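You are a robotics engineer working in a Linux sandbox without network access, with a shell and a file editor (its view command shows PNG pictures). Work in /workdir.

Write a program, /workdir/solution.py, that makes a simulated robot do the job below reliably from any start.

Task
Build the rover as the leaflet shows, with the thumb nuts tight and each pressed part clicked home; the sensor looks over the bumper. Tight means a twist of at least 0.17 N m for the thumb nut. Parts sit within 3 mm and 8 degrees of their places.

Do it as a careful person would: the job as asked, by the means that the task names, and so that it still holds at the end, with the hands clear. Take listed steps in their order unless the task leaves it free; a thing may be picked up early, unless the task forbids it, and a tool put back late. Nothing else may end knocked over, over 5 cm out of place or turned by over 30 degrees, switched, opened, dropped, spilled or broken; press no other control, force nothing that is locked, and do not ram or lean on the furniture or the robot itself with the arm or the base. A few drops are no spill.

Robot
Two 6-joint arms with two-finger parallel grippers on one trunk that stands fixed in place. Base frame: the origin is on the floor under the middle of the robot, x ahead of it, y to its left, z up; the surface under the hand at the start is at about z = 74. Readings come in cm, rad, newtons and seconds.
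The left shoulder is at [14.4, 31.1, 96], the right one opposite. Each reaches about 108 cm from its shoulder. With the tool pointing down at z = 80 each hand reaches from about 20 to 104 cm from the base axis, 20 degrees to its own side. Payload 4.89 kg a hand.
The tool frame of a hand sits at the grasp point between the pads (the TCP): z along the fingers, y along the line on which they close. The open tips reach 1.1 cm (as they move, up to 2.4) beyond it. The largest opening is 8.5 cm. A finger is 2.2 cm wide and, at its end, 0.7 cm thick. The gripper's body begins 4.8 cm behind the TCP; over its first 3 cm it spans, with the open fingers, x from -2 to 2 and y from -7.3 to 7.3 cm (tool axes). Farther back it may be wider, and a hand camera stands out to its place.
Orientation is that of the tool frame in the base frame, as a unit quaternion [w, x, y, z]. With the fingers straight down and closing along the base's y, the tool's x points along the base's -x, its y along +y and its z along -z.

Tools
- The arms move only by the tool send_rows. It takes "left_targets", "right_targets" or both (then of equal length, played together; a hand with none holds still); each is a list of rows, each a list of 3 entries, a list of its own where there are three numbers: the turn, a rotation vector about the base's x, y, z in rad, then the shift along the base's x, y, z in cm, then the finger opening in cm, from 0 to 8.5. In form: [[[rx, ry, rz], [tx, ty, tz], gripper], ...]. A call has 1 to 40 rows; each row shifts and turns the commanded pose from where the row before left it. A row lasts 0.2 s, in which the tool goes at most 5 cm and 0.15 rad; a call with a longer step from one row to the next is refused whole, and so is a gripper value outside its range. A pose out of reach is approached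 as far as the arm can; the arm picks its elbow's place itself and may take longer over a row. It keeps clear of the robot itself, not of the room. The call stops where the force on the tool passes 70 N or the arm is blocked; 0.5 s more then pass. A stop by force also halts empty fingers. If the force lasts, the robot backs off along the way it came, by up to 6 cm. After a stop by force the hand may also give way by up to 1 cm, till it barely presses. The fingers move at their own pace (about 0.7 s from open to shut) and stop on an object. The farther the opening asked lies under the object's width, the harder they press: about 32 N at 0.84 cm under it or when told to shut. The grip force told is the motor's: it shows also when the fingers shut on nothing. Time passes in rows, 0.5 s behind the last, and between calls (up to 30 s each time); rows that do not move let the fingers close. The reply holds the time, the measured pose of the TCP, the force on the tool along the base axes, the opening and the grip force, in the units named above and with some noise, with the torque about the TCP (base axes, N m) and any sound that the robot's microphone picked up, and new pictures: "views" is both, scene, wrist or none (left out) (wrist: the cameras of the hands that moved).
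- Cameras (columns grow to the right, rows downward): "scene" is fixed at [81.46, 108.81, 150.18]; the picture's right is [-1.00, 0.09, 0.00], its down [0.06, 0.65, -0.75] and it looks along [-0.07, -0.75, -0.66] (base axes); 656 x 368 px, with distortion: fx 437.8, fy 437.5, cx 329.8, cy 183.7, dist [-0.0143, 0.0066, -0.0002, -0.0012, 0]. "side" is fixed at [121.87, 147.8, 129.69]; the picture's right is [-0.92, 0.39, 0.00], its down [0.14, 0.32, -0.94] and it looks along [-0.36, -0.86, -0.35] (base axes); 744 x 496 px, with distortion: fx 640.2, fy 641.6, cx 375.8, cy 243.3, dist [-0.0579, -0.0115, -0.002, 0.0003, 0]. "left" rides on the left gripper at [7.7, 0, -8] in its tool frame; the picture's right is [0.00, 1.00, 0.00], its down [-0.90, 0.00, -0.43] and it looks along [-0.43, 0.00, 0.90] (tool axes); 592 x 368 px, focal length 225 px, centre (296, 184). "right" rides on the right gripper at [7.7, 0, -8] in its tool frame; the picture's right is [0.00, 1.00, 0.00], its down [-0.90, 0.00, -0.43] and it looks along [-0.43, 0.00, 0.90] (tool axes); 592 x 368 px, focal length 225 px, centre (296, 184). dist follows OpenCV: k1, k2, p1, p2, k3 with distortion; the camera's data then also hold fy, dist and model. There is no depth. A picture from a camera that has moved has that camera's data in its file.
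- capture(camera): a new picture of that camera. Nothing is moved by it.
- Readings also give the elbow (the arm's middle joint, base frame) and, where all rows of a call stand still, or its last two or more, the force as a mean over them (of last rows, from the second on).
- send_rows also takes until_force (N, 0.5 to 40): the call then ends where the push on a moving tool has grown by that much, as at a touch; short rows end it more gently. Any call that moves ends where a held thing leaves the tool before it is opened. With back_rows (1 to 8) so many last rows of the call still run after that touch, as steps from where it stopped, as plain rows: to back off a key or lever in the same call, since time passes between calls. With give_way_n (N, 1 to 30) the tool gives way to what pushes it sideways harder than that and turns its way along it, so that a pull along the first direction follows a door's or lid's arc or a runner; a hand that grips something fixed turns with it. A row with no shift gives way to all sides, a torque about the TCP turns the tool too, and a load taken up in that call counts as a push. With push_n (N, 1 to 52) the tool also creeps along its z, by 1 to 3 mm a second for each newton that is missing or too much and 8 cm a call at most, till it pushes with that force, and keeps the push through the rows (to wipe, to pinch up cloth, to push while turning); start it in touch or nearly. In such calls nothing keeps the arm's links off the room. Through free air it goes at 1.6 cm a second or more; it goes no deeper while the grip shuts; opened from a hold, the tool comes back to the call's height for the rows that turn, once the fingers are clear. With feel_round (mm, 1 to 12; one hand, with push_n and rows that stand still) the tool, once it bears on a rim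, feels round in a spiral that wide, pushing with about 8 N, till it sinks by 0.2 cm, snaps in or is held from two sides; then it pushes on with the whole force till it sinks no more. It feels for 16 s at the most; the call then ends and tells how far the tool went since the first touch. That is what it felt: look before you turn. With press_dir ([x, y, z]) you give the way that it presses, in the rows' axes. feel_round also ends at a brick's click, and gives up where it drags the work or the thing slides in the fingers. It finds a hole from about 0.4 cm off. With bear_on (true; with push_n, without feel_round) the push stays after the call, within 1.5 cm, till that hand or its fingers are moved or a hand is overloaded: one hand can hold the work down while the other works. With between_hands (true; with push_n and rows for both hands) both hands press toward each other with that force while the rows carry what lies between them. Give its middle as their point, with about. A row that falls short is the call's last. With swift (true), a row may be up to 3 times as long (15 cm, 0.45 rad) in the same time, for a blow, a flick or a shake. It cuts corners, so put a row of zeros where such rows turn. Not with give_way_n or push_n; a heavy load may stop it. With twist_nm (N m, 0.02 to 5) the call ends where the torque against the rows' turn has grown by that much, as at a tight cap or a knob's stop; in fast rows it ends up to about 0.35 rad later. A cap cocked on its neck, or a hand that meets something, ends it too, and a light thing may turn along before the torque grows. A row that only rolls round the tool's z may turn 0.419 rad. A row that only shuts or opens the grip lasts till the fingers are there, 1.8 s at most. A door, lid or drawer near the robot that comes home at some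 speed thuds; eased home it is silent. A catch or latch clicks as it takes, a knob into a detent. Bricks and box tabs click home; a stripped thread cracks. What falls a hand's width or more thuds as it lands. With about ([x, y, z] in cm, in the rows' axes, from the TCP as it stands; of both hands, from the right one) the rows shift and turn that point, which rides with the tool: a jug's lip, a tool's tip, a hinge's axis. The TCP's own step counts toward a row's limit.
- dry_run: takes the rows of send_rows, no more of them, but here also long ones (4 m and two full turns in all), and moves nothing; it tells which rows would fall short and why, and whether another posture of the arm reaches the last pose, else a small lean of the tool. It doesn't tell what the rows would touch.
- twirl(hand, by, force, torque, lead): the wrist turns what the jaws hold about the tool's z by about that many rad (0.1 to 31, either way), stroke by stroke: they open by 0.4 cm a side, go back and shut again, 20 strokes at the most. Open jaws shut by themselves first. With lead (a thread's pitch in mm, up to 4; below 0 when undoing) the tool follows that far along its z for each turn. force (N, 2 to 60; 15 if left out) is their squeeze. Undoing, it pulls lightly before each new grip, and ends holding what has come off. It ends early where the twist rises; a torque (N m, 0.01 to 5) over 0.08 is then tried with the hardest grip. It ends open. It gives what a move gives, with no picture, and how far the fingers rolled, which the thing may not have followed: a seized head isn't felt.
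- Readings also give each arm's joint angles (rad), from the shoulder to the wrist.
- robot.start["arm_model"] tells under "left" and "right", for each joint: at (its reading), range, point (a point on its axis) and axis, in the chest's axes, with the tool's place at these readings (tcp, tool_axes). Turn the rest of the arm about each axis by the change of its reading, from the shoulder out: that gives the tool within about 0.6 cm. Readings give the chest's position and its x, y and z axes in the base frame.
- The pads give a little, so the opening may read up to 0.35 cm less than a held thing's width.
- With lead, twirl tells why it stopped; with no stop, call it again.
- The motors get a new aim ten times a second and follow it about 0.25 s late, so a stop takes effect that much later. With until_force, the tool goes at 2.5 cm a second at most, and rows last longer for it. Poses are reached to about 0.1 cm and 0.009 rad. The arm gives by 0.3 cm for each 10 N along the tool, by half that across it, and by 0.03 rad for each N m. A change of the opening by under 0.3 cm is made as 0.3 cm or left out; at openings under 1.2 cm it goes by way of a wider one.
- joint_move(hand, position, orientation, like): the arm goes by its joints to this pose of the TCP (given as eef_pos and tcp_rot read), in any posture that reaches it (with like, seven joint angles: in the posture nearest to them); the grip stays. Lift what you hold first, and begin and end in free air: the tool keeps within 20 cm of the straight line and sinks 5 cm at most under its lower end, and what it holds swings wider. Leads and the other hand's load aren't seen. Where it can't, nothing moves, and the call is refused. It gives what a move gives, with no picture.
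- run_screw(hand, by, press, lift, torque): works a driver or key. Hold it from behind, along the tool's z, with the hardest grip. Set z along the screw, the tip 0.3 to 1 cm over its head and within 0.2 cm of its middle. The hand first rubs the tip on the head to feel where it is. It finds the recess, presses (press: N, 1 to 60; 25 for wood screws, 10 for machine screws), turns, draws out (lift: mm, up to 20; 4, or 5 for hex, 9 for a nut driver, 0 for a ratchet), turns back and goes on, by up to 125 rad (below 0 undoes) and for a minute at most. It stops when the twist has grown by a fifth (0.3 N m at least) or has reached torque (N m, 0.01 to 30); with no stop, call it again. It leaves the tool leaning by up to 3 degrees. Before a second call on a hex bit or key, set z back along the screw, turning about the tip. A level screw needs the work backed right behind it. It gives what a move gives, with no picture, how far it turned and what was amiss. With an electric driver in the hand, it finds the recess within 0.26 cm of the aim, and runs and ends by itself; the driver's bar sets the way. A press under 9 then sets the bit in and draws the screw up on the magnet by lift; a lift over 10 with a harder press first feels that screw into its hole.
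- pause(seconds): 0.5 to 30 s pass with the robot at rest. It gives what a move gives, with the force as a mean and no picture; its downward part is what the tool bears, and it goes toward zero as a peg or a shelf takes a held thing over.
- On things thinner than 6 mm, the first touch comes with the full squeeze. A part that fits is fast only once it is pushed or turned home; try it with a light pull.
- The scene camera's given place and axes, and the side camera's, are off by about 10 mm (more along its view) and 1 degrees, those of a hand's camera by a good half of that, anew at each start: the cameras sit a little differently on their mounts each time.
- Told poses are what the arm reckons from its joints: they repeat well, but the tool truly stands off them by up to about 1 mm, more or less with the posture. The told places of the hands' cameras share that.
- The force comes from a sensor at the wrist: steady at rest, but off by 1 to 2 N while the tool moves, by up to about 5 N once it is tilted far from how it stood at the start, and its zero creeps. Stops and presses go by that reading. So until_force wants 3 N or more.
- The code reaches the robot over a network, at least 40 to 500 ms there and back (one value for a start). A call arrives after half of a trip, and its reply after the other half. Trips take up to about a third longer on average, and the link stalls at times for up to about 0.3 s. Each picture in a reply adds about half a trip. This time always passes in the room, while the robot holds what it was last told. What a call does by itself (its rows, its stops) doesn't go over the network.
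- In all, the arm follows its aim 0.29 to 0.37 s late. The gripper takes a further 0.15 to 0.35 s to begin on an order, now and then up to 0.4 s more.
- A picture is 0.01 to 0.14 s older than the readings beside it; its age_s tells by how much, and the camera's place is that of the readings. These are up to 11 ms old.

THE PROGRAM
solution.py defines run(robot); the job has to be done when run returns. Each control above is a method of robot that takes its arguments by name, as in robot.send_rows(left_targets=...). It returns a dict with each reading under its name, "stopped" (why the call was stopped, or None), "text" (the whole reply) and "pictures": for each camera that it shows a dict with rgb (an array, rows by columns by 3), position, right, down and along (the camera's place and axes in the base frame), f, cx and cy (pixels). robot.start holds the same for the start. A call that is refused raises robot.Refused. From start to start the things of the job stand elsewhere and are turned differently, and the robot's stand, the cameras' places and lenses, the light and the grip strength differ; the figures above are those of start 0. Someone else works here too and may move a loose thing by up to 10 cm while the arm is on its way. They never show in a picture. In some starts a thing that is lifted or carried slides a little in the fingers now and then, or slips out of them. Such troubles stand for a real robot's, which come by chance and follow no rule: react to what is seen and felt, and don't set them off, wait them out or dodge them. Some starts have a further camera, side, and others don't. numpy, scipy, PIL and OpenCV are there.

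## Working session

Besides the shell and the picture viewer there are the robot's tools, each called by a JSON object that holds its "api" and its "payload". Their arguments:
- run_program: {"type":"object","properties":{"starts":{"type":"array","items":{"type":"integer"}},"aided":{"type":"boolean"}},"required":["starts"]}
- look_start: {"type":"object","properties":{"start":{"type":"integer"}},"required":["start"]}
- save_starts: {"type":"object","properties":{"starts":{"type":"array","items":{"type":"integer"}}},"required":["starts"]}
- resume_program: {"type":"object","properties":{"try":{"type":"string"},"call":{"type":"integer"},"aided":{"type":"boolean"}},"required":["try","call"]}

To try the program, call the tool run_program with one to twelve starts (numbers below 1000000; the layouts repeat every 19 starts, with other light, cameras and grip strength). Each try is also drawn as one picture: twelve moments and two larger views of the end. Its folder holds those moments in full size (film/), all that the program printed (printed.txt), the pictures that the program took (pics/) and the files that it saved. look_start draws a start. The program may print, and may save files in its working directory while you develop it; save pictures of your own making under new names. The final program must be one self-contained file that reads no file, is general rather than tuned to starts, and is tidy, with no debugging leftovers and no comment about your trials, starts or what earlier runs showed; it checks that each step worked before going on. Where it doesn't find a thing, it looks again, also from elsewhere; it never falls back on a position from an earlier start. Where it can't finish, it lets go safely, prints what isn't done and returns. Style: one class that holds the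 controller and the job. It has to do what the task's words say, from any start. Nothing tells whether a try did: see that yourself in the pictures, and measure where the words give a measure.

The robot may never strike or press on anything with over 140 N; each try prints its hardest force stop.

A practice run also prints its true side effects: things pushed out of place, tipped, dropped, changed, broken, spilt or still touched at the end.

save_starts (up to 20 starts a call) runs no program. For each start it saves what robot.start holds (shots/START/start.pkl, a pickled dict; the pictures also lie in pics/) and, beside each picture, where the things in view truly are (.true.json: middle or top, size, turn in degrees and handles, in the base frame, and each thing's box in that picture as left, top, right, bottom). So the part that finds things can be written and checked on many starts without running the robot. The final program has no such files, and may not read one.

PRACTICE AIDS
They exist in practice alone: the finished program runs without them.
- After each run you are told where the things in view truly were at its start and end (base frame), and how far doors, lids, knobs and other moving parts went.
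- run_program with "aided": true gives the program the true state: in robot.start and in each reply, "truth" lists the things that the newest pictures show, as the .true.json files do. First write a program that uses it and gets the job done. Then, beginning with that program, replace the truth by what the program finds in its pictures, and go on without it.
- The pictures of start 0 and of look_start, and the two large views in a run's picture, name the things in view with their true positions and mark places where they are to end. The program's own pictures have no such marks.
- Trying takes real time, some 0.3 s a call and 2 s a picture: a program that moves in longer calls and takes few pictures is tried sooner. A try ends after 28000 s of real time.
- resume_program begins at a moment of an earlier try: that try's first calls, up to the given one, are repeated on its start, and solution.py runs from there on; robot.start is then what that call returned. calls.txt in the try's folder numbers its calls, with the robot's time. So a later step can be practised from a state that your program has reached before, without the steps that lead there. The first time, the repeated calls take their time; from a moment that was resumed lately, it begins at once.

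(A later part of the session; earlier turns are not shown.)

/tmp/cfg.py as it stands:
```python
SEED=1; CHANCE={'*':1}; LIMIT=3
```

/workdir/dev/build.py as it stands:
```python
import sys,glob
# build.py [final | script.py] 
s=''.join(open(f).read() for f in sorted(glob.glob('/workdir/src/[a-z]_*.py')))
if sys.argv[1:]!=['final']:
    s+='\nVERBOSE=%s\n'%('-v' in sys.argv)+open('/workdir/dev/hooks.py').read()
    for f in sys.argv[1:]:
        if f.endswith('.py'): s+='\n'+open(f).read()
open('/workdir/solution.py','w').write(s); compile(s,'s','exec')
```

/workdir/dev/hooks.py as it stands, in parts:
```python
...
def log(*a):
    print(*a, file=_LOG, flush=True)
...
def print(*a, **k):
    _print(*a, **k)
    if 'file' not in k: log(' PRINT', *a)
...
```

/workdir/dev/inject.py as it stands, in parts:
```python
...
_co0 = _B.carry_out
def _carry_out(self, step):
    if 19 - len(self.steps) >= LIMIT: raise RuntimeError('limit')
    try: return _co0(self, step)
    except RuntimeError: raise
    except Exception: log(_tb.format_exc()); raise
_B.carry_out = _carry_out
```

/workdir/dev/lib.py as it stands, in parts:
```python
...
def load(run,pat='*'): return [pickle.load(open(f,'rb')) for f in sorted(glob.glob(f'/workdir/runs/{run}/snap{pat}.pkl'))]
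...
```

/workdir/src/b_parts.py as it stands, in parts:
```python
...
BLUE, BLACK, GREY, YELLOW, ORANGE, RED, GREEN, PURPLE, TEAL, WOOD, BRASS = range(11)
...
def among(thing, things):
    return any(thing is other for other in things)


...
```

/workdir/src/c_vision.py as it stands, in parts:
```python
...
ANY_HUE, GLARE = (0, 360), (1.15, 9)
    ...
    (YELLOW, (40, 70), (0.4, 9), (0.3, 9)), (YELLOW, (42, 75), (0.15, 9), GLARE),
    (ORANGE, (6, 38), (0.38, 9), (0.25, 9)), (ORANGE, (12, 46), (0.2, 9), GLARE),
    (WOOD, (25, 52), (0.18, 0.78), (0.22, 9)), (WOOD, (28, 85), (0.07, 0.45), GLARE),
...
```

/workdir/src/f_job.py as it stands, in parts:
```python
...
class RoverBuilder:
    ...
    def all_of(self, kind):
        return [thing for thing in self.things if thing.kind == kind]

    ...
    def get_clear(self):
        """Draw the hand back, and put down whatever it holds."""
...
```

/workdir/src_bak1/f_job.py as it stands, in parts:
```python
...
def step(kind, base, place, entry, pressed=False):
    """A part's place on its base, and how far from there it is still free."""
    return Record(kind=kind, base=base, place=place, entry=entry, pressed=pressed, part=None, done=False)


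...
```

View /tmp/a.png

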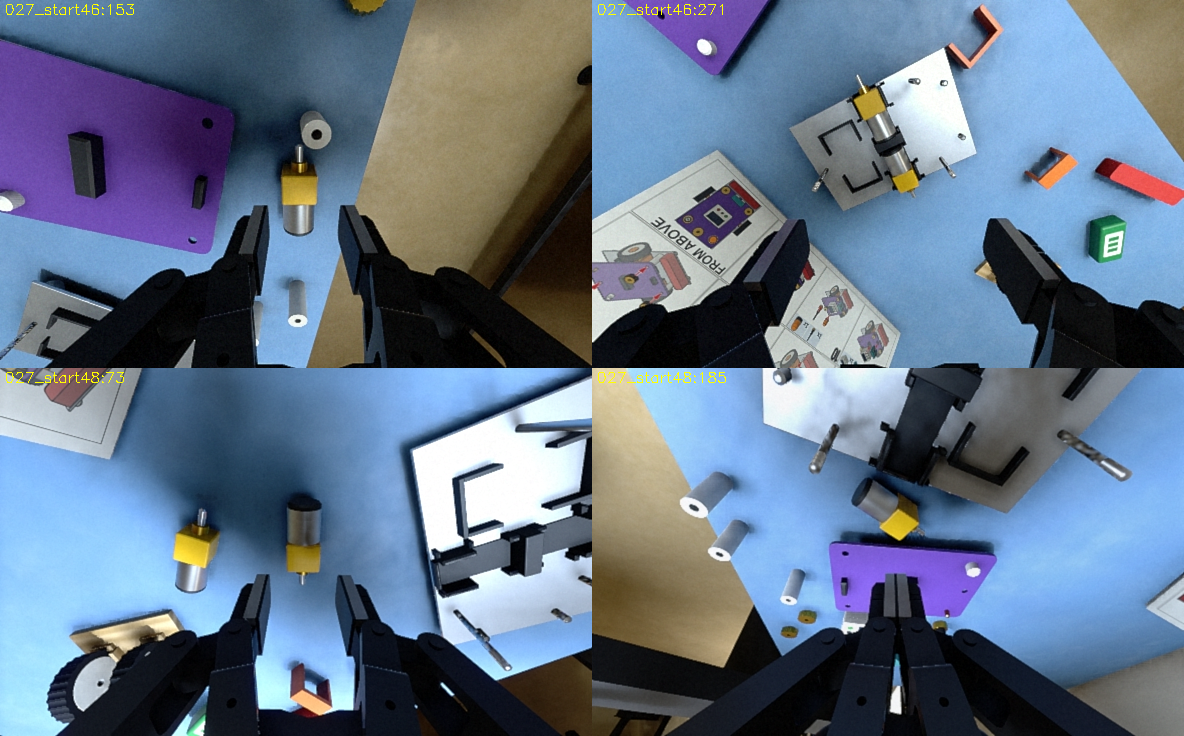

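```bash
cd /workdir && python3 - <<'E'
p='src/c_vision.py'; s=open(p).read()
s=s.replace("(ORANGE, (12, 46), (0.2, 9), GLARE),","(ORANGE, (12, 46), (0.16, 9), GLARE),\n    (ORANGE, (350, 390), (0.3, 9), (0.13, 0.55)),")
open(p,'w').write(s)
E
export OMP_NUM_THREADS=1 MALLOC_TRIM_THRESHOLD_=1000000000 MALLOC_MMAP_THRESHOLD_=1000000000; NEAR="(76.39,41.47,74.94)" N=2 python3 dev/fs.py 027_start46 clip 210 214 218;  NEAR="(87.24,44.53,75)" N=2 python3 dev/fs.py 027_start48 clip 287 289 291; cat dev/sv.py; ONLY=clip,beacon python3 dev/sv.py | tail -32
```

```text
places [77.59 41.47 74.7 ] [73.99 42.67 75.2 ] [78.79 37.87 74.7 ]
time 6.082861661911011
* [76.42 41.48 74.91] up [0.72 0.69 0.01] x [-0. -0.  1.] low 0.00 like 0.75 sup 0.60 ev 149.5
  [76.42 41.48 74.93] up [0.72 0.69 0.02] x [-0.01 -0.01  1.  ] low 0.00 like 0.75 sup 0.58 ev 143.6
places [86.04 55.33 76.2 ] [84.84 52.33 81.2 ] [84.84 58.93 74.7 ]
time 16.630834579467773
* [86.32 57.4  74.91] up [-0.74 -0.68 -0.  ] x [-0.  0.  1.] low 0.00 like 0.45 sup 0.43 ev 54.2
  [86.31 57.39 74.94] up [-0.73 -0.68  0.  ] x [ 0.01 -0.01  1.  ] low 0.00 like 0.45 sup 0.42 ev 51.8
# offline replay of find() on the labelled surveys: weakest true find / strongest false one per kind
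import sys,os; os.environ['PARTS']='a b c d f'; sys.path.insert(0,'/workdir/dev')
from lib import *
from multiprocessing import Pool
cv2.setNumThreads(1)
def data(n):
    D=pickle.load(open(f'/workdir/data/{n}.pkl','rb'))
    for p in D['ps']: p['rgb']=cv2.imdecode(p['jpg'],1)
    return [make_view(p,D['mount'],p['gap']) for p in D['ps']],[make_thing(k,T) for k,T in D['things']]
def one(n):
    views,ref=data(n); known=[t for t in ref if t.kind=='leaflet']; out={}
    for kind in ['chassis',*KIT]:
        if os.environ.get('ONLY') and kind not in os.environ['ONLY'].split(','): f=[]
        else: f=find(kind,views[:2] if kind=='chassis' else views[:6],known)
        true=[make_thing(kind,t.pose) for t in ref if t.kind==kind.replace('full ','')]
        ok=lambda a,t:distance(a.pose,t.pose)<1.0 and (not YAW_PERIODS[kind] or abs(wrap(heading(a.pose[:3,0])-heading(t.pose[:3,0]),YAW_PERIODS[kind]))<.25)
        out[kind]=min(max([a.likeness for a in f if ok(a,t)],default=0) for t in true),max([a.likeness for a in f if not any(ok(a,t) for t in true)],default=0)
        known+=true
    return n,out
if __name__=='__main__':
    ns=sys.argv[1:] or sorted(f.split('/')[-1][:-4] for f in glob.glob('/workdir/data/*.pkl'))
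    with Pool(2) as P: R=P.map(one,ns,1)
    for kind in R[0][1]:
        a=np.array([r[1][kind] for r in R]); o=a[:,0].argsort()[:4]; m=(a[:,0]-a[:,1]).argmin()
        if a.any(): print(f'{kind:11s} mean {a[:,0].mean():.2f} worst',' '.join(f'{a[i,0]:.2f}({R[i][0]})' for i in o),f' rival {a[:,1].max():.2f}({R[a[:,1].argmax()][0]}) margin {a[m,0]-a[m,1]:.2f}({R[m][0]})')
beacon      mean 0.81 worst 0.61(143) 0.70(49) 0.70(152) 0.73(19)  rival 0.48(46) margin 0.29(49)
clip        mean 0.71 worst 0.34(48) 0.55(143) 0.62(150) 0.62(51)  rival 0.31(50) margin 0.32(51)
```

```bash
cd /workdir && python3 - <<'E'
p='dev/inject.py'; s=open(p).read()
s=s.replace('''    try: return _co0(self, step)
    except RuntimeError: raise
    except Exception: log(_tb.format_exc()); raise
''','''    if not [t for t in self.all_of(step.kind) if not among(t, self.rover)]: return print('SKIPPED', step.kind)
    try: return _co0(self, step)
    except Exception as e:
        if not isinstance(e, RuntimeError): log(_tb.format_exc())
        print('FAILED', step.kind, e)
        if step.kind in ('deck', 'spacer', 'motor'): raise RuntimeError('structural')
        self.things = [t for t in self.things if not t.lost and (t is not step.part or t is self.held)]
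        self.get_clear()
''')
open(p,'w').write(s)
E
echo "SEED=2; CHANCE={'*':.5,'motor':.05,'clip':.2,'wheel':.25,'spacer':.17,'deck':.15,'nut':.25,'battery':.4,'controller':.4}; LIMIT=99" > /tmp/cfg.py; python3 dev/build.py /tmp/cfg.py dev/inject.py; rm -rf src_bak4; cp -r src src_bak4
```

```text
(no output)
```

{"api": "run_program", "payload": {"starts": [40,49,50,51,52,143,157,150,16,17,18,46], "aided": true}}

```text
start 40: the program ran to its end; ended at 3456 s after 1522 calls; force stops 0; side effects: rover nut on the floor; picture: runs/028_start40/film.png
truly, at the start (base frame, cm): rover chassis middle [85.0, 31.7, 77.4], turned -155.0 degrees; gear motor middle [95.2, 41.5, 75.2], turned 41.0 degrees; gear motor middle [107.5, 32.4, 75.2], turned 35.0 degrees; rover battery middle [99.5, 59.4, 75.1], turned -142.0 degrees; spacer middle [69.3, 37.7, 75.8], turned -135.0 degrees; spacer middle [66.9, 27.3, 75.8], turned -134.0 degrees; spacer middle [62.8, 31.8, 75.8], turned -118.0 degrees; rover deck middle [74.5, 14.5, 76.3], turned -105.0 degrees; motor clip middle [95.3, 51.2, 75.5], turned -111.0 degrees; rover wheel middle [111.1, 55.1, 77.6], turned -28.0 degrees; motor clip middle [77.0, 44.4, 75.5], turned -132.0 degrees; rover wheel middle [108.2, 50.3, 77.6], turned -28.0 degrees; bumper middle [81.0, 52.2, 75.1], turned -131.0 degrees; thumb nut middle [58.6, 19.2, 74.6], turned -146.0 degrees; thumb nut middle [46.8, 16.3, 74.6], turned -131.0 degrees; thumb nut middle [46.3, 10.6, 74.6], turned -147.0 degrees
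truly, at the end (base frame, cm): rover chassis middle [84.6, 31.3, 77.4], turned -155.0 degrees; gear motor middle [88.2, 33.3, 76.8], turned 21.0 degrees; gear motor middle [80.9, 29.9, 76.8], turned 29.0 degrees; rover battery middle [86.5, 27.3, 76.5], turned -155.0 degrees; spacer middle [88.0, 24.2, 77.2], turned 147.0 degrees; spacer middle [78.4, 33.9, 77.2], turned 144.0 degrees; spacer middle [86.8, 37.7, 77.2], turned -151.0 degrees; rover deck middle [85.2, 30.0, 79.8], turned -155.0 degrees; motor clip middle [80.4, 29.7, 77.0], turned -155.0 degrees; rover wheel middle [91.0, 34.6, 76.8], turned -65.0 degrees; motor clip middle [88.6, 33.5, 77.0], turned -155.0 degrees; rover wheel middle [78.0, 28.6, 76.8], turned 115.0 degrees; bumper middle [76.9, 43.6, 75.1], turned 180.0 degrees; thumb nut middle [87.9, 24.2, 80.0], turned 174.0 degrees; thumb nut middle [86.7, 37.7, 80.0], turned -127.0 degrees; thumb nut middle [34.1, -7.3, 0.6], turned -21.0 degrees
Setback: the clip slipped out of the fingers.
Setback: the clip slipped out of the fingers.
Setback: the wheel slipped out of the fingers.
Setback: the bumper slipped out of the fingers.
Setback: the bumper would not go into its place.
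Setback: the bumper would not go into its place.
Setback: the bumper would not go into its place.
Setback: the bumper would not go into its place.
FAILED bumper the bumper could not be fitted
Setback: the battery slipped out of the fingers.
Setback: the battery slipped out of the fingers.
Setback: the nut slipped out of the fingers.
Setback: the nut was not found again.
Setback: the nut was not found again.
Setback: the nut was not found again.
Setback: the nut was not found again.
FAILED nut the nut could not be fitted
Setback: the sensor slipped out of the fingers.
Setback: the sensor would not go into its place.
Setback: the beacon slipped out of the fingers.
Setback: the antenna slipped out of the fingers.
Setback: the fingers missed the antenna.
The rover is built.

start 49: the program ran to its end; ended at 9362 s after 3479 calls; force stops 0; side effects: rover clip l on the floor; rover wheel l on the floor; picture: runs/028_start49/film.png
truly, at the start (base frame, cm): rover chassis middle [85.5, 29.2, 77.4], turned -141.0 degrees; gear motor middle [93.6, 42.5, 75.2], turned 70.0 degrees; gear motor middle [102.6, 34.0, 75.2], turned 38.0 degrees; rover battery middle [98.6, 56.9, 75.1], turned -146.0 degrees; spacer middle [63.3, 33.9, 75.8], turned -151.0 degrees; spacer middle [57.1, 28.1, 75.8], turned -116.0 degrees; spacer middle [53.7, 26.4, 75.8], turned -141.0 degrees; rover deck middle [68.8, 20.2, 76.3], turned -112.0 degrees; motor clip middle [84.5, 50.4, 75.5], turned -146.0 degrees; rover wheel middle [112.5, 54.4, 77.6], turned -62.0 degrees; motor clip middle [81.6, 44.8, 75.5], turned -156.0 degrees; rover wheel middle [107.5, 52.0, 77.6], turned -62.0 degrees; bumper middle [91.8, 57.6, 75.1], turned -134.0 degrees; thumb nut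 middle [49.8, 21.1, 74.6], turned -130.0 degrees; thumb nut middle [46.2, 17.6, 74.6], turned -133.0 degrees; thumb nut middle [43.8, 9.3, 74.6], turned -131.0 degrees
truly, at the end (base frame, cm): rover chassis middle [86.7, 30.1, 77.4], turned -141.0 degrees; gear motor middle [89.6, 32.8, 76.8], turned 35.0 degrees; gear motor middle [83.4, 27.8, 76.8], turned 6.0 degrees; rover battery middle [89.5, 26.7, 76.5], turned 39.0 degrees; spacer middle [91.7, 24.0, 77.3], turned 150.0 degrees; spacer middle [82.3, 32.7, 76.2], turned -72.0 degrees; spacer middle [87.3, 36.9, 77.3], turned 178.0 degrees; rover deck middle [87.5, 29.0, 79.6], turned -141.0 degrees; motor clip middle [77.6, 144.9, 1.5], turned -99.0 degrees; rover wheel middle [17.0, 19.6, 0.9], turned 86.0 degrees; motor clip middle [90.0, 33.2, 77.0], turned -141.0 degrees; rover wheel middle [80.9, 25.9, 76.8], turned -51.0 degrees; bumper middle [81.8, 36.2, 76.6], turned -141.0 degrees; thumb nut middle [49.8, 21.1, 74.6], turned -130.0 degrees; thumb nut middle [46.2, 17.6, 74.6], turned -133.0 degrees; thumb nut middle [43.8, 9.3, 74.6], turned -131.0 degrees
Setback: the clip slipped out of the fingers.
Setback: the clip is out of reach.
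Setback: the clip is out of reach.
Setback: the clip is out of reach.
Setback: the clip is out of reach.
FAILED clip the clip could not be fitted
Setback: the wheel did not come fast.
Setback: the wheel did not come fast.
Setback: the wheel did not come fast.
Setback: the wheel slipped out of the fingers.
Setback: the wheel was not found again.
Setback: the wheel could not be taken up.
Setback: the wheel could not be taken up.
Setback: the rover was not found again.
FAILED wheel the wheel could not be fitted
Setback: the hand has no free way.
Setback: the spacer slipped out of the fingers.
Setback: the deck does not sit in its place.
Setback: the deck does not sit in its place.
Setback: the deck does not sit in its place.
Setback: the left hand was stopped: stopped in row 8 (left hand): the force on the tool changed by as much as was asked; the commanded pose now lies on the row's line, as far along as the tool got.
Setback: the rover was not found again.
FAILED deck the deck could not be fitted
Stopped, as structural. Not done: deck, nut, nut, nut, sensor, controller, beacon, antenna.

start 50: the program ran to its end; ended at 1842 s after 721 calls; force stops 0; side effects: rover sensor on the floor; picture: runs/028_start50/film.png
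truly, at the start (base frame, cm): rover chassis middle [79.8, 31.9, 77.4], turned -118.0 degrees; gear motor middle [97.1, 45.1, 75.2], turned 62.0 degrees; gear motor middle [103.8, 40.3, 75.2], turned 77.0 degrees; rover battery middle [100.9, 58.5, 75.1], turned -144.0 degrees; spacer middle [69.1, 27.2, 75.8], turned -136.0 degrees; spacer middle [64.4, 29.4, 75.8], turned -125.0 degrees; spacer middle [57.5, 23.7, 75.8], turned -173.0 degrees; rover deck middle [66.7, 16.3, 76.3], turned -133.0 degrees; motor clip middle [95.6, 37.6, 75.5], turned -142.0 degrees; rover wheel middle [111.5, 53.1, 77.6], turned -71.0 degrees; motor clip middle [89.4, 42.3, 75.5], turned -115.0 degrees; rover wheel middle [106.1, 51.6, 77.6], turned -71.0 degrees; bumper middle [84.2, 52.1, 75.1], turned -108.0 degrees; thumb nut middle [50.9, 20.6, 74.6], turned -142.0 degrees; thumb nut middle [45.3, 16.0, 74.6], turned -144.0 degrees; thumb nut middle [47.5, 11.4, 74.6], turned -136.0 degrees
truly, at the end (base frame, cm): rover chassis middle [79.6, 31.4, 77.4], turned -119.0 degrees; gear motor middle [81.3, 35.1, 76.8], turned 58.0 degrees; gear motor middle [77.4, 28.1, 76.8], turned 65.0 degrees; rover battery middle [83.4, 29.4, 76.5], turned -119.0 degrees; spacer middle [86.5, 27.6, 77.2], turned 154.0 degrees; spacer middle [73.0, 29.7, 77.2], turned -155.0 degrees; spacer middle [77.5, 37.8, 77.2], turned 171.0 degrees; rover deck middle [80.8, 30.7, 79.8], turned -119.0 degrees; motor clip middle [77.2, 27.7, 77.0], turned -119.0 degrees; rover wheel middle [82.8, 37.9, 76.8], turned -29.0 degrees; motor clip middle [81.5, 35.6, 77.0], turned -119.0 degrees; rover wheel middle [75.9, 25.4, 76.8], turned -28.0 degrees; bumper middle [72.7, 35.2, 76.6], turned -119.0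 degrees; thumb nut middle [73.1, 29.8, 80.0], turned -154.0 degrees; thumb nut middle [77.5, 37.8, 80.0], turned -145.0 degrees; thumb nut middle [86.5, 27.7, 80.0], turned -142.0 degrees
Setback: the motor slipped out of the fingers.
Setback: the wheel slipped out of the fingers.
Setback: the battery slipped out of the fingers.
Setback: the sensor slipped out of the fingers.
Setback: the sensor was not found again.
Setback: the sensor was not found again.
Setback: the sensor was not found again.
Setback: the sensor was not found again.
FAILED sensor the sensor could not be fitted
Setback: the beacon slipped out of the fingers.
The rover is built.

start 51: the program ran to its end; ended at 2289 s after 873 calls; force stops 0; side effects: none; picture: runs/028_start51/film.png
truly, at the start (base frame, cm): rover chassis middle [83.0, 27.7, 77.4], turned -117.0 degrees; gear motor middle [101.1, 30.7, 75.2], turned 25.0 degrees; gear motor middle [94.6, 40.4, 75.2], turned 65.0 degrees; rover battery middle [101.0, 54.7, 75.1], turned -142.0 degrees; spacer middle [68.8, 33.1, 75.8], turned -112.0 degrees; spacer middle [60.7, 32.7, 75.8], turned -114.0 degrees; spacer middle [55.3, 24.9, 75.8], turned -134.0 degrees; rover deck middle [66.4, 17.5, 76.3], turned -151.0 degrees; motor clip middle [81.8, 51.1, 75.5], turned -165.0 degrees; rover wheel middle [111.1, 53.1, 77.6], turned -37.0 degrees; motor clip middle [82.2, 44.6, 75.5], turned -139.0 degrees; rover wheel middle [107.4, 48.8, 77.6], turned -37.0 degrees; bumper middle [91.3, 62.4, 75.1], turned -140.0 degrees; thumb nut middle [50.3, 19.3, 74.6], turned -122.0 degrees; thumb nut middle [45.6, 17.3, 74.6], turned -140.0 degrees; thumb nut middle [42.1, 4.3, 74.6], turned -154.0 degrees
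truly, at the end (base frame, cm): rover chassis middle [83.0, 27.6, 77.4], turned -118.0 degrees; gear motor middle [80.8, 24.2, 76.8], turned -115.0 degrees; gear motor middle [84.7, 31.3, 76.8], turned -122.0 degrees; rover battery middle [87.0, 25.5, 76.5], turned 61.0 degrees; spacer middle [90.0, 23.9, 77.2], turned -142.0 degrees; spacer middle [76.6, 25.9, 77.2], turned -65.0 degrees; spacer middle [80.8, 34.0, 77.2], turned -155.0 degrees; rover deck middle [84.3, 26.9, 79.8], turned -119.0 degrees; motor clip middle [80.6, 23.8, 77.0], turned -118.0 degrees; rover wheel middle [86.2, 34.0, 76.8], turned -28.0 degrees; motor clip middle [84.9, 31.7, 77.0], turned -118.0 degrees; rover wheel middle [79.4, 21.4, 76.8], turned 152.0 degrees; bumper middle [76.1, 31.3, 76.6], turned -118.0 degrees; thumb nut middle [76.5, 25.8, 80.0], turned -141.0 degrees; thumb nut middle [80.9, 33.9, 80.0], turned -152.0 degrees; thumb nut middle [90.0, 23.9, 80.0], turned -162.0 degrees
Setback: the spacer slipped out of the fingers.
Setback: the sensor slipped out of the fingers.
Setback: the sensor would not go into its place.
The rover is built.

start 52: the program ran to its end; ended at 2008 s after 735 calls; force stops 0; side effects: none; picture: runs/028_start52/film.png
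truly, at the start (base frame, cm): rover chassis middle [85.9, 30.1, 77.4], turned -120.0 degrees; gear motor middle [96.9, 46.3, 75.2], turned 57.0 degrees; gear motor middle [102.2, 35.7, 75.2], turned 19.0 degrees; rover battery middle [102.2, 58.5, 75.1], turned -137.0 degrees; spacer middle [65.3, 34.9, 75.8], turned -122.0 degrees; spacer middle [60.0, 26.9, 75.8], turned -156.0 degrees; spacer middle [55.9, 28.7, 75.8], turned -144.0 degrees; rover deck middle [67.6, 17.3, 76.3], turned -107.0 degrees; motor clip middle [95.0, 38.1, 75.5], turned -157.0 degrees; rover wheel middle [111.7, 56.2, 77.6], turned -35.0 degrees; motor clip middle [91.2, 42.9, 75.5], turned -130.0 degrees; rover wheel middle [108.2, 51.8, 77.6], turned -35.0 degrees; bumper middle [90.5, 60.9, 75.1], turned -137.0 degrees; thumb nut middle [52.2, 20.0, 74.6], turned -157.0 degrees; thumb nut middle [47.1, 17.0, 74.6], turned -142.0 degrees; thumb nut middle [43.7, 8.8, 74.6], turned -132.0 degrees
truly, at the end (base frame, cm): rover chassis middle [86.0, 29.8, 77.4], turned -120.0 degrees; gear motor middle [87.7, 33.4, 76.8], turned 57.0 degrees; gear motor middle [83.7, 26.5, 76.8], turned 63.0 degrees; rover battery middle [89.8, 27.6, 76.5], turned 60.0 degrees; spacer middle [92.7, 25.8, 77.2], turned -5.0 degrees; spacer middle [79.4, 28.2, 77.2], turned -166.0 degrees; spacer middle [84.0, 36.3, 77.2], turned 178.0 degrees; rover deck middle [87.1, 29.0, 79.8], turned -120.0 degrees; motor clip middle [83.4, 26.1, 77.0], turned -121.0 degrees; rover wheel middle [89.3, 36.1, 76.8], turned 150.0 degrees; motor clip middle [87.9, 33.8, 77.0], turned 60.0 degrees; rover wheel middle [82.1, 23.8, 76.8], turned 149.0 degrees; bumper middle [79.2, 33.7, 76.6], turned -120.0 degrees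; thumb nut middle [92.7, 25.8, 80.0], turned 160.0 degrees; thumb nut middle [84.0, 36.2, 80.0], turned -136.0 degrees; thumb nut middle [79.4, 28.3, 80.0], turned -131.0 degrees
Setback: the clip slipped out of the fingers.
Setback: the wheel slipped out of the fingers.
Setback: the spacer slipped out of the fingers.
Setback: the beacon slipped out of the fingers.
The rover is built.

start 143: the program ran to its end; ended at 5334 s after 2392 calls; force stops 0; side effects: none; picture: runs/028_start143/film.png
truly, at the start (base frame, cm): rover chassis middle [80.9, 32.3, 77.4], turned -148.0 degrees; gear motor middle [91.9, 40.2, 75.2], turned 64.0 degrees; gear motor middle [103.9, 37.1, 75.2], turned 81.0 degrees; rover battery middle [102.5, 59.7, 75.1], turned -117.0 degrees; spacer middle [63.9, 36.6, 75.8], turned -148.0 degrees; spacer middle [60.6, 33.4, 75.8], turned -129.0 degrees; spacer middle [59.2, 25.8, 75.8], turned -127.0 degrees; rover deck middle [69.1, 18.7, 76.3], turned -132.0 degrees; motor clip middle [92.2, 51.3, 75.5], turned -122.0 degrees; rover wheel middle [112.7, 51.4, 77.6], turned -65.0 degrees; motor clip middle [85.7, 50.4, 75.5], turned -147.0 degrees; rover wheel middle [107.5, 49.3, 77.6], turned -65.0 degrees; bumper middle [93.9, 61.1, 75.1], turned -133.0 degrees; thumb nut middle [53.0, 19.4, 74.6], turned -129.0 degrees; thumb nut middle [48.4, 12.3, 74.6], turned -132.0 degrees; thumb nut middle [46.8, 17.9, 74.6], turned -153.0 degrees
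truly, at the end (base frame, cm): rover chassis middle [80.9, 31.9, 77.4], turned -150.0 degrees; gear motor middle [84.2, 34.2, 76.8], turned 27.0 degrees; gear motor middle [77.3, 30.2, 76.8], turned 34.0 degrees; rover battery middle [83.1, 28.1, 76.5], turned 30.0 degrees; spacer middle [84.8, 25.1, 77.2], turned 138.0 degrees; spacer middle [82.5, 38.4, 77.2], turned -172.0 degrees; spacer middle [74.5, 33.9, 77.2], turned 161.0 degrees; rover deck middle [81.6, 30.7, 79.8], turned -150.0 degrees; motor clip middle [76.9, 30.0, 77.0], turned -150.0 degrees; rover wheel middle [86.9, 35.7, 76.8], turned -60.0 degrees; motor clip middle [84.7, 34.5, 77.0], turned -150.0 degrees; rover wheel middle [74.6, 28.6, 76.8], turned -60.0 degrees; bumper middle [81.5, 44.2, 75.1], turned 155.0 degrees; thumb nut middle [84.8, 25.1, 80.0], turned -141.0 degrees; thumb nut middle [74.5, 33.9, 80.0], turned -125.0 degrees; thumb nut middle [82.5, 38.5, 80.0], turned -155.0 degrees
Setback: the clip slipped out of the fingers.
Setback: the bumper slipped out of the fingers.
Setback: the bumper could not be taken up.
Setback: the bumper could not be taken up.
Setback: the bumper could not be taken up.
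Setback: the bumper could not be taken up.
FAILED bumper the bumper could not be fitted
Setback: the battery slipped out of the fingers.
Setback: the deck slipped out of the fingers.
Setback: the sensor slipped out of the fingers.
Setback: the controller slipped out of the fingers.
Setback: the antenna slipped out of the fingers.
The rover is built.

start 157: the program ran to its end; ended at 2301 s after 985 calls; force stops 6, the hardest at 100 N; side effects: none; picture: runs/028_start157/film.png
truly, at the start (base frame, cm): rover chassis middle [81.8, 32.7, 77.4], turned -139.0 degrees; gear motor middle [95.1, 27.9, 75.2], turned 35.0 degrees; gear motor middle [99.1, 36.5, 75.2], turned 58.0 degrees; rover battery middle [102.2, 58.8, 75.1], turned -111.0 degrees; spacer middle [63.5, 35.4, 75.8], turned -122.0 degrees; spacer middle [56.9, 27.8, 75.8], turned -103.0 degrees; spacer middle [60.3, 30.5, 75.8], turned -151.0 degrees; rover deck middle [70.6, 16.8, 76.3], turned -124.0 degrees; motor clip middle [92.7, 39.3, 75.5], turned -142.0 degrees; rover wheel middle [112.6, 56.3, 77.6], turned -38.0 degrees; motor clip middle [86.6, 43.3, 75.5], turned -99.0 degrees; rover wheel middle [108.8, 52.1, 77.6], turned -38.0 degrees; bumper middle [86.4, 53.0, 75.1], turned -121.0 degrees; thumb nut middle [52.9, 18.5, 74.6], turned -131.0 degrees; thumb nut middle [49.1, 14.7, 74.6], turned -140.0 degrees; thumb nut middle [41.9, 14.1, 74.6], turned -133.0 degrees
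truly, at the end (base frame, cm): rover chassis middle [88.0, 42.2, 77.4], turned -165.0 degrees; gear motor middle [91.8, 43.6, 76.8], turned 15.0 degrees; gear motor middle [84.1, 41.6, 76.8], turned 36.0 degrees; rover battery middle [89.2, 38.0, 76.5], turned -165.0 degrees; spacer middle [90.1, 34.6, 77.2], turned 156.0 degrees; spacer middle [91.2, 48.2, 77.2], turned 168.0 degrees; spacer middle [82.3, 45.8, 77.2], turned 140.0 degrees; rover deck middle [88.4, 40.9, 79.8], turned -165.0 degrees; motor clip middle [83.6, 41.4, 77.0], turned -165.0 degrees; rover wheel middle [94.8, 44.5, 76.8], turned -75.0 degrees; motor clip middle [92.3, 43.7, 77.0], turned -165.0 degrees; rover wheel middle [87.6, 47.6, 76.3], turned -43.0 degrees; bumper middle [70.9, 31.5, 75.1], turned 120.0 degrees; thumb nut middle [52.9, 18.5, 74.6], turned -131.0 degrees; thumb nut middle [80.9, 55.3, 74.6], turned 177.0 degrees; thumb nut middle [91.2, 48.2, 80.0], turned -120.0 degrees
Setback: the motor slipped out of the fingers.
Setback: the clip slipped out of the fingers.
Setback: the wheel slipped out of the fingers.
Setback: the wheel is out of reach.
Setback: the wheel is out of reach.
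Setback: the wheel is out of reach.
Setback: the wheel is out of reach.
FAILED wheel the wheel could not be fitted
Setback: the bumper slipped out of the fingers.
Setback: the bumper would not go into its place.
Setback: the bumper would not go into its place.
Setback: the bumper would not go into its place.
Setback: the bumper would not go into its place.
FAILED bumper the bumper could not be fitted
Setback: the deck slipped out of the fingers.
Setback: the nut slid past its thread, so it is upside down.
Setback: the left hand was stopped: stopped in row 1 (left hand): the force on the tool passed its limit at 93 N (the readings are from after the stop); the commanded pose is now the measured one.
Setback: the left hand was stopped: stopped in row 4 (left hand): the force on the tool passed its limit at 70 N (the readings are from after the stop); the commanded pose is now the measured one.
Setback: the left hand was stopped: stopped in row 1 (left hand): the force on the tool passed its limit at 100 N (the readings are from after the stop); the commanded pose is now the measured one.
Setback: the left hand was stopped: stopped in row 4 (left hand): the force on the tool passed its limit at 70 N (the readings are from after the stop); the commanded pose is now the measured one.
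FAILED nut the nut could not be fitted
Stopped, as the left hand was stopped: stopped in row 1 (left hand): the force on the tool passed its limit at 78 N (the readings are from after the stop); the commanded pose is now the measured one. Not done: nut, nut, sensor, controller, beacon, antenna.

start 150: the program ran to its end; ended at 3168 s after 1318 calls; force stops 0; side effects: none; picture: runs/028_start150/film.png
truly, at the start (base frame, cm): rover chassis middle [86.6, 28.3, 77.4], turned -168.0 degrees; gear motor middle [98.7, 45.3, 75.2], turned 41.0 degrees; gear motor middle [102.3, 40.6, 75.2], turned 20.0 degrees; rover battery middle [97.7, 56.3, 75.1], turned -152.0 degrees; spacer middle [69.0, 32.4, 75.8], turned -139.0 degrees; spacer middle [63.0, 31.6, 75.8], turned -105.0 degrees; spacer middle [54.2, 24.1, 75.8], turned -135.0 degrees; rover deck middle [69.1, 19.8, 76.3], turned -137.0 degrees; motor clip middle [91.9, 53.0, 75.5], turned -136.0 degrees; rover wheel middle [112.9, 54.5, 77.6], turned -66.0 degrees; motor clip middle [81.1, 45.1, 75.5], turned -125.0 degrees; rover wheel middle [107.7, 52.5, 77.6], turned -66.0 degrees; bumper middle [84.5, 54.2, 75.1], turned -150.0 degrees; thumb nut middle [50.5, 19.8, 74.6], turned -152.0 degrees; thumb nut middle [45.3, 16.1, 74.6], turned -137.0 degrees; thumb nut middle [41.7, 6.1, 74.6], turned -154.0 degrees
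truly, at the end (base frame, cm): rover chassis middle [86.4, 28.7, 77.4], turned -169.0 degrees; gear motor middle [90.3, 29.8, 76.8], turned 101.0 degrees; gear motor middle [82.4, 28.3, 76.8], turned 12.0 degrees; rover battery middle [87.3, 24.4, 76.5], turned -169.0 degrees; spacer middle [87.9, 21.0, 77.2], turned 103.0 degrees; spacer middle [81.0, 32.8, 77.2], turned 179.0 degrees; spacer middle [90.0, 34.4, 77.2], turned 157.0 degrees; rover deck middle [86.6, 27.4, 79.8], turned -169.0 degrees; motor clip middle [81.9, 28.2, 77.0], turned -169.0 degrees; rover wheel middle [93.3, 30.3, 76.8], turned -79.0 degrees; motor clip middle [90.7, 29.8, 77.0], turned -169.0 degrees; rover wheel middle [79.3, 27.8, 76.8], turned -82.0 degrees; bumper middle [84.9, 36.4, 76.6], turned 10.0 degrees; thumb nut middle [81.0, 32.7, 80.0], turned -171.0 degrees; thumb nut middle [90.0, 34.4, 80.0], turned -146.0 degrees; thumb nut middle [87.8, 21.0, 80.0], turned -161.0 degrees
Setback: the motor slipped out of the fingers.
Setback: the bumper slipped out of the fingers.
Setback: the bumper could not be taken up.
Setback: the bumper slipped out of the fingers.
Setback: the battery slipped out of the fingers.
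Setback: the deck slipped out of the fingers.
Setback: the left hand was stopped: stopped in row 7 (left hand): the force on the tool changed by as much as was asked; the commanded pose now lies on the row's line, as far along as the tool got.
Setback: the sensor slipped out of the fingers.
The rover is built.

start 16: the program ran to its end; ended at 2030 s after 896 calls; force stops 0; side effects: none; picture: runs/028_start16/film.png
truly, at the start (base frame, cm): rover chassis middle [85.6, 29.7, 77.4], turned -121.0 degrees; gear motor middle [96.6, 42.9, 75.2], turned 57.0 degrees; gear motor middle [102.0, 35.5, 75.2], turned 48.0 degrees; rover battery middle [100.3, 59.8, 75.1], turned -99.0 degrees; spacer middle [65.0, 28.3, 75.8], turned -126.0 degrees; spacer middle [66.2, 36.2, 75.8], turned -148.0 degrees; spacer middle [55.7, 27.3, 75.8], turned -159.0 degrees; rover deck middle [70.7, 17.8, 76.3], turned -131.0 degrees; motor clip middle [95.4, 49.8, 75.5], turned -132.0 degrees; rover wheel middle [111.2, 56.1, 77.6], turned -19.0 degrees; motor clip middle [88.1, 43.3, 75.5], turned -158.0 degrees; rover wheel middle [109.0, 50.9, 77.6], turned -19.0 degrees; bumper middle [88.5, 55.6, 75.1], turned -136.0 degrees; thumb nut middle [50.1, 20.1, 74.6], turned -150.0 degrees; thumb nut middle [46.0, 15.2, 74.6], turned -118.0 degrees; thumb nut middle [42.7, 9.8, 74.6], turned -142.0 degrees
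truly, at the end (base frame, cm): rover chassis middle [87.2, 30.2, 77.4], turned -133.0 degrees; gear motor middle [89.8, 33.4, 76.8], turned 47.0 degrees; gear motor middle [84.3, 27.4, 76.8], turned -11.0 degrees; rover battery middle [90.4, 27.2, 76.5], turned -133.0 degrees; spacer middle [92.9, 24.9, 77.2], turned -149.0 degrees; spacer middle [80.5, 30.2, 77.2], turned 165.0 degrees; spacer middle [86.8, 36.9, 77.2], turned 159.0 degrees; rover deck middle [88.2, 29.2, 79.8], turned -133.0 degrees; motor clip middle [83.9, 27.1, 77.0], turned 47.0 degrees; rover wheel middle [91.9, 35.6, 76.8], turned -43.0 degrees; motor clip middle [90.0, 33.7, 77.0], turned 48.0 degrees; rover wheel middle [82.2, 25.1, 76.8], turned 137.0 degrees; bumper middle [81.5, 35.5, 76.6], turned -133.0 degrees; thumb nut middle [93.0, 24.8, 80.0], turned -159.0 degrees; thumb nut middle [86.7, 36.9, 80.0], turned -122.0 degrees; thumb nut middle [80.5, 30.1, 80.0], turned -146.0 degrees
Setback: the clip slipped out of the fingers.
Setback: the clip slipped out of the fingers.
Setback: the wheel slipped out of the fingers.
Setback: the battery slipped out of the fingers.
Setback: the sensor slipped out of the fingers.
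Setback: the beacon slipped out of the fingers.
Setback: the antenna slipped out of the fingers.
The rover is built.

start 17: the program ran to its end; ended at 3239 s after 1172 calls; force stops 0; side effects: rover clip r on the floor; picture: runs/028_start17/film.png
truly, at the start (base frame, cm): rover chassis middle [86.6, 28.3, 77.4], turned -168.0 degrees; gear motor middle [98.7, 45.3, 75.2], turned 41.0 degrees; gear motor middle [102.3, 40.6, 75.2], turned 20.0 degrees; rover battery middle [97.7, 56.3, 75.1], turned -152.0 degrees; spacer middle [69.0, 32.4, 75.8], turned -139.0 degrees; spacer middle [63.0, 31.6, 75.8], turned -105.0 degrees; spacer middle [54.2, 24.1, 75.8], turned -135.0 degrees; rover deck middle [69.1, 19.8, 76.3], turned -137.0 degrees; motor clip middle [91.9, 53.0, 75.5], turned -136.0 degrees; rover wheel middle [112.9, 54.5, 77.6], turned -66.0 degrees; motor clip middle [81.1, 45.1, 75.5], turned -125.0 degrees; rover wheel middle [107.7, 52.5, 77.6], turned -66.0 degrees; bumper middle [84.5, 54.2, 75.1], turned -150.0 degrees; thumb nut middle [50.5, 19.8, 74.6], turned -152.0 degrees; thumb nut middle [45.3, 16.1, 74.6], turned -137.0 degrees; thumb nut middle [41.7, 6.1, 74.6], turned -154.0 degrees
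truly, at the end (base frame, cm): rover chassis middle [86.3, 28.3, 77.4], turned -168.0 degrees; gear motor middle [90.2, 29.5, 76.8], turned 9.0 degrees; gear motor middle [82.3, 27.7, 76.8], turned 16.0 degrees; rover battery middle [87.3, 24.1, 76.5], turned 12.0 degrees; spacer middle [88.0, 20.7, 77.2], turned 116.0 degrees; spacer middle [80.8, 32.1, 77.2], turned 169.0 degrees; spacer middle [89.8, 34.1, 77.2], turned 160.0 degrees; rover deck middle [86.6, 26.9, 79.8], turned -168.0 degrees; motor clip middle [90.7, 29.6, 77.0], turned -168.0 degrees; rover wheel middle [93.3, 30.1, 76.8], turned 102.0 degrees; motor clip middle [74.8, 48.7, 1.5], turned -141.0 degrees; rover wheel middle [79.3, 27.1, 76.8], turned -78.0 degrees; bumper middle [84.7, 35.9, 76.6], turned -168.0 degrees; thumb nut middle [80.8, 32.1, 80.0], turned -177.0 degrees; thumb nut middle [89.8, 34.1, 80.0], turned -142.0 degrees; thumb nut middle [88.0, 20.6, 80.0], turned -154.0 degrees
Setback: the motor slipped out of the fingers.
Setback: the clip is out of reach.
Setback: the clip is out of reach.
Setback: the clip is out of reach.
Setback: the clip is out of reach.
Setback: the clip is out of reach.
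FAILED clip the clip could not be fitted
Setback: the wheel slipped out of the fingers.
Setback: the battery slipped out of the fingers.
Setback: the sensor slipped out of the fingers.
Setback: the sensor slipped out of the fingers.
Setback: the beacon slipped out of the fingers.
Setback: the antenna slipped out of the fingers.
The rover is built.

start 18: the program ran to its end; ended at 1582 s after 603 calls; force stops 0; side effects: none; picture: runs/028_start18/film.png
truly, at the start (base frame, cm): rover chassis middle [81.9, 25.9, 77.4], turned -123.0 degrees; gear motor middle [94.6, 42.3, 75.2], turned 45.0 degrees; gear motor middle [101.8, 40.2, 75.2], turned 62.0 degrees; rover battery middle [98.9, 58.6, 75.1], turned -132.0 degrees; spacer middle [62.7, 34.9, 75.8], turned -109.0 degrees; spacer middle [60.7, 29.5, 75.8], turned -99.0 degrees; spacer middle [52.1, 24.5, 75.8], turned -147.0 degrees; rover deck middle [68.7, 17.8, 76.3], turned -135.0 degrees; motor clip middle [86.6, 40.2, 75.5], turned -150.0 degrees; rover wheel middle [107.6, 54.4, 77.6], turned -44.0 degrees; motor clip middle [92.6, 33.3, 75.5], turned -160.0 degrees; rover wheel middle [103.5, 50.6, 77.6], turned -44.0 degrees; bumper middle [94.1, 61.4, 75.1], turned -144.0 degrees; thumb nut middle [58.8, 14.9, 74.6], turned -158.0 degrees; thumb nut middle [50.9, 20.1, 74.6], turned -141.0 degrees; thumb nut middle [44.4, 14.2, 74.6], turned -157.0 degrees
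truly, at the end (base frame, cm): rover chassis middle [80.4, 25.1, 77.4], turned -126.0 degrees; gear motor middle [82.5, 28.5, 76.8], turned 50.0 degrees; gear motor middle [77.7, 22.0, 76.8], turned 57.0 degrees; rover battery middle [83.9, 22.4, 76.5], turned -126.0 degrees; spacer middle [86.6, 20.4, 77.2], turned -147.0 degrees; spacer middle [73.6, 24.3, 77.2], turned -132.0 degrees; spacer middle [79.2, 31.7, 77.2], turned -173.0 degrees; rover deck middle [81.4, 24.2, 79.8], turned -127.0 degrees; motor clip middle [82.8, 28.9, 77.0], turned -126.0 degrees; rover wheel middle [84.3, 31.0, 76.8], turned -37.0 degrees; motor clip middle [77.4, 21.7, 77.0], turned -126.0 degrees; rover wheel middle [75.9, 19.5, 76.8], turned -36.0 degrees; bumper middle [74.1, 29.7, 76.6], turned -126.0 degrees; thumb nut middle [86.7, 20.4, 80.0], turned 167.0 degrees; thumb nut middle [73.7, 24.3, 80.0], turned -157.0 degrees; thumb nut middle [79.1, 31.7, 80.0], turned -154.0 degrees
Setback: the controller slipped out of the fingers.
Setback: the controller slipped out of the fingers.
Setback: the beacon slipped out of the fingers.
The rover is built.

start 46: the program ran to its end; ended at 1954 s after 868 calls; force stops 0; side effects: rover spacer on the floor; picture: runs/028_start46/film.png
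truly, at the start (base frame, cm): rover chassis middle [85.5, 32.0, 77.4], turned -161.0 degrees; gear motor middle [96.9, 43.3, 75.2], turned 48.0 degrees; gear motor middle [104.1, 38.1, 75.2], turned 32.0 degrees; rover battery middle [103.7, 61.9, 75.1], turned -168.0 degrees; spacer middle [70.6, 37.1, 75.8], turned -140.0 degrees; spacer middle [65.4, 37.3, 75.8], turned -152.0 degrees; spacer middle [55.2, 25.2, 75.8], turned -132.0 degrees; rover deck middle [67.6, 19.6, 76.3], turned -151.0 degrees; motor clip middle [82.3, 51.4, 75.5], turned -159.0 degrees; rover wheel middle [110.4, 52.2, 77.6], turned -39.0 degrees; motor clip middle [90.9, 51.2, 75.5], turned -133.0 degrees; rover wheel middle [106.7, 48.0, 77.6], turned -39.0 degrees; bumper middle [94.6, 63.6, 75.1], turned -118.0 degrees; thumb nut middle [48.9, 21.0, 74.6], turned -130.0 degrees; thumb nut middle [47.9, 15.1, 74.6], turned -134.0 degrees; thumb nut middle [43.3, 7.4, 74.6], turned -146.0 degrees
truly, at the end (base frame, cm): rover chassis middle [84.9, 31.8, 77.4], turned -163.0 degrees; gear motor middle [88.7, 33.4, 76.8], turned -32.0 degrees; gear motor middle [81.0, 31.0, 76.8], turned 17.0 degrees; rover battery middle [86.1, 27.7, 76.5], turned 17.0 degrees; spacer middle [70.6, 37.1, 75.8], turned -140.0 degrees; spacer middle [37.5, 75.0, 0.7], turned 118.0 degrees; spacer middle [87.9, 38.0, 77.3], turned 160.0 degrees; rover deck middle [67.6, 19.6, 76.3], turned -151.0 degrees; motor clip middle [89.1, 33.4, 77.0], turned -163.0 degrees; rover wheel middle [91.7, 34.3, 76.8], turned -73.0 degrees; motor clip middle [80.5, 30.8, 77.0], turned -163.0 degrees; rover wheel middle [78.0, 30.0, 76.8], turned 106.0 degrees; bumper middle [82.7, 39.3, 76.6], turned -164.0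 degrees; thumb nut middle [48.9, 21.0, 74.6], turned -130.0 degrees; thumb nut middle [47.9, 15.1, 74.6], turned -134.0 degrees; thumb nut middle [43.3, 7.4, 74.6], turned -146.0 degrees
Setback: the motor slipped out of the fingers.
Setback: the spacer slipped out of the fingers.
Setback: the hand has no free way.
Setback: the hand has no free way.
Setback: the fingers missed the spacer.
Setback: the spacer is out of reach.
FAILED spacer the spacer could not be fitted
Stopped, as structural. Not done: spacer, spacer, deck, nut, nut, nut, sensor, controller, beacon, antenna.
```

```bash
cd /workdir; cat > dev/ev <<'E'
#!/bin/bash
# recovery events of a run, from step $2 on, at most $3 lines
grep -E "^ (INJECT|FOUND|DRAG|SETDOWN|PRINT|pick|FINGER|sink|SITS)|^==|rror|look" /workdir/runs/$1/log.txt | sed -n "/^== $2/,\$p" | awk '/look/{n=$1; next} /^ sink/{printf "%s ", $3; next} {print n, $0}' | sed -E 's/  */ /g; s/\[ /[/g; s/ \]/]/g; s/([0-9]\.[0-9])[0-9]+( |\])/\1\2/g; s/ spare.*//; s/PRINT Setback: //; s/ cpu.*//' | cut -c1-130 | head -${3:-30}
E
dev/ev 028_start157 12 22; grep -A14 "upside down" runs/028_start157/log.txt | cut -c1-190
```

```text
 == 12_nut after call 909
 pick nut at [41.8 14.0 74.] up1.0 w2.5 lean0
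-0.0 #924 SITS nut True sup0.4 d [-0.1 0.0 0.1] r[0.3 0.2 -0.] fast False
#939 SITS nut True sup0.4 d [0.0 -0.0 0.0] r[-0. 0.7 -0.] fast True
#939 == 13_nut after call 939
#939 pick nut at [49.0 14.6 74.] up1.0 w2.5 lean0
0.8 0.8 -0.3 #948 the nut slid past its thread, so it is upside down.
#961 the left hand was stopped: stopped in row 1 (left hand): the force on the tool passed its limit at 93 N (the readings are fro
#964 the left hand was stopped: stopped in row 4 (left hand): the force on the tool passed its limit at 70 N (the readings are fro
#969 the left hand was stopped: stopped in row 1 (left hand): the force on the tool passed its limit at 100 N (the readings are fr
#972 the left hand was stopped: stopped in row 4 (left hand): the force on the tool passed its limit at 70 N (the readings are fro
#972 PRINT FAILED nut the nut could not be fitted
#977 PRINT Stopped, as the left hand was stopped: stopped in row 1 (left hand): the force on the tool passed its limit at 78 N (th
#980 == end after call 985
 PRINT Setback: the nut slid past its thread, so it is upside down.
  #958 t2257.6 send_ l n5 [0.06 0.01 5.  ] {'until_force': 15} -> [77.43, 35.81, 88.96] F[ 0.7 -1.6 -9. ] M[0.22 0.1  0.01] g2.41/35.5  
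  #959 look
 load nut d [0.04 0.04 0.  ] r[-0.  0.  0.] true[-0.03 -0.02  0.09] 
  #960 t2261.1 send_ l n8 [  5.42  13.68 -10.34]  -> [83.13, 48.84, 81.65] F[ -9.5 -18.   53.5] M[-1.16 -0.07 -0.46] g2.52/36.2  
  #961 look
 load nut d [ 0.07 -0.05  0.  ] r[0. 0. 0.] true[0.18 0.09 0.09] 
  #962 t2262.6 send_ l n1 [-0.18  0.75 -4.43]  -> [83.41, 49.2, 81.71] F[ 0.4 -0.4  7.8] M[-0.03 -0.06  0.06] g2.52/35.7 {'stops so far': '1, the hardest at 93 N'} STOP  the force on the too
 PRINT Setback: the left hand was stopped: stopped in row 1 (left hand): the force on the tool passed its limit at 93 N (the readings are from after the stop); the commanded pose is now the 
  #963 t2265.5 send_ l n5 [-0.17  0.25  4.99] {'until_force': 15} -> [83.16, 49.3, 86.3] F[ 0.3 -1.4 -0.5] M[ 0.22  0.06 -0.01] g2.49/35.7 {'stops so far': '1, the hardest at 93 N'} 
  #964 look
 load nut d [0.02 0.   0.01] r[-0.  0.  0.] true[0.12 0.03 0.01] 
  #965 t2268.8 send_ l n4 [-0.27  0.15 -8.28]  -> [83.14, 49.46, 81.75] F[-2.3 -1.8  5.2] M[-0.06  0.02 -0.04] g2.49/35.4 {'stops so far': '2, the hardest at 93 N'} STOP  the force on the to
 PRINT Setback: the left hand was stopped: stopped in row 4 (left hand): the force on the tool passed its limit at 70 N (the readings are from after the stop); the commanded pose is now the 
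  #966 t2271.7 send_ l n5 [-0.06  0.17  5.  ] {'until_force': 15} -> [82.97, 49.59, 86.65] F[ 0.3 -0.4 -0.9] M[ 0.07  0.07 -0.01] g2.49/35.5 {'stops so far': '2, the hardest at 93 N'} 
```

```bash
cd /workdir && sed -n '/== 13_nut/,/upside down/p' runs/028_start157/log.txt | sed -E 's/send_ l //; s/M\[[^]]*\] //; s/  */ /g; s/STOP.*/STOP/' | tail -19 | cut -c1-210; python3 - <<'E'
import pickle
for n in (941,948,959):
    try: p=pickle.load(open(f'/workdir/runs/028_start157/s{n:04d}.pkl','rb'))
    except: continue
    print(n,[(t['centre'],t.get('tilt')) for t in p['truth'] if t['name']=='thumb nut'])
E
grep -h "sink nut" runs/028*/log.txt | awk '{printf "%s ",$3}'
```

```text
 #945 t2218.4 n3 [0. 0. 3.] -> [49.07, 14.66, 79.63] F[-0.5 -0.7 -1.2] g2.49/36.7 
 #946 t2222.4 n15 [28.42 21.09 5.96] -> [77.46, 35.8, 85.61] F[-0.3 -1.2 -0.9] g2.49/35.8 
 #947 t2223.9 n3 [ 0. 0. -1.5] -> [77.49, 35.83, 84.1] F[ 0.1 -0.8 -0.3] g2.49/35.7 
 #948 look
 load nut d [ 0.01 -0.02 -0. ] r[ 0. -0. 0.] true[ 0.07 0.05 -0.05] 
 track True sup0.50 d [ 0.01 -0.01 0. ] r[-0. -0. 0.2] 
 #949 t2225.6 n1 [-0.02 -0. -0. ] -> [77.41, 35.84, 84.12] F[ 0.6 -0.4 -0.4] g2.49/35.8 
 #950 t2227.4 n10 [ 0. 0. -1.87] {'until_force': 5} -> [77.43, 35.84, 83.51] F[-0.1 -0.9 0.5] g2.49/35.5 STOP
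 sink nut 0.86
 #951 t2229.3 n5 [0 0 0] {'push_n': 7} -> [77.45, 35.84, 83.5] F[-1.6 -0.7 6. ] g2.49/35.7 
 #952 t2230.6 n2 [0 0 0] {'push_n': 1} -> [77.46, 35.84, 83.51] F[-0.4 -0.9 2.3] g2.49/35.8 
 #953 t2232.0 n7 [ 0. 0. -1.26] {'until_force': 5} -> [77.48, 35.83, 83.46] F[ 0.8 -1.5 -0.5] g2.49/36.3 STOP
 sink nut 0.81
 #954 t2250.7 n5 [0 0 0] {'push_n': 10, 'feel_round': 4} -> [77.48, 35.81, 82.34] F[ 0.9 -1.8 6.8] g2.41/35.6 {' since the first touch': [0.03, -0.02, -0.21]} 
 #955 t2252.0 n2 [0 0 0] {'push_n': 1} -> [77.48, 35.81, 82.34] F[ 3.2 -1.9 0.6] g2.41/35.1 
 #956 t2253.1 n1 [ 0. 0. -0.09] {'until_force': 5} -> [77.48, 35.81, 82.34] F[ 2.5 -1.7 3.1] g2.41/35.2 
 sink nut -0.31
 #957 t2254.7 n4 [0. 0. 1.78] -> [77.44, 35.82, 83.76] F[ 1. -1.7 -7.6] g2.41/36.1 
 PRINT Setback: the nut slid past its thread, so it is upside down.
941 [([52.9, 18.5, 74.6], 0), ([49.1, 14.7, 74.6], 0), ([85.7, 40.2, 80.0], 0)]
948 [([52.9, 18.5, 74.6], 0), ([77.5, 35.8, 82.1], 1), ([85.7, 40.2, 80.0], 0)]
959 [([52.9, 18.5, 74.6], 0), ([77.5, 35.8, 87.1], 29), ([84.1, 40.7, 82.9], 29)]
0.91 0.91 -0.04 -0.07 -0.03 -0.09 -0.11 -0.08 -0.08 0.86 0.81 -0.31 -0.05 -0.05 0.92 0.92 -0.03 -0.07 -0.07 -0.08 0.86 0.86 -0.23 -0.07 -0.06 -0.09 -0.09 0.88 0.88 -0.08 -0.03 -0.05 -0.07 -0.09 0.88 0.88 -0.10 0.89 0.88 -0.08 -0.09 -0.06 
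```

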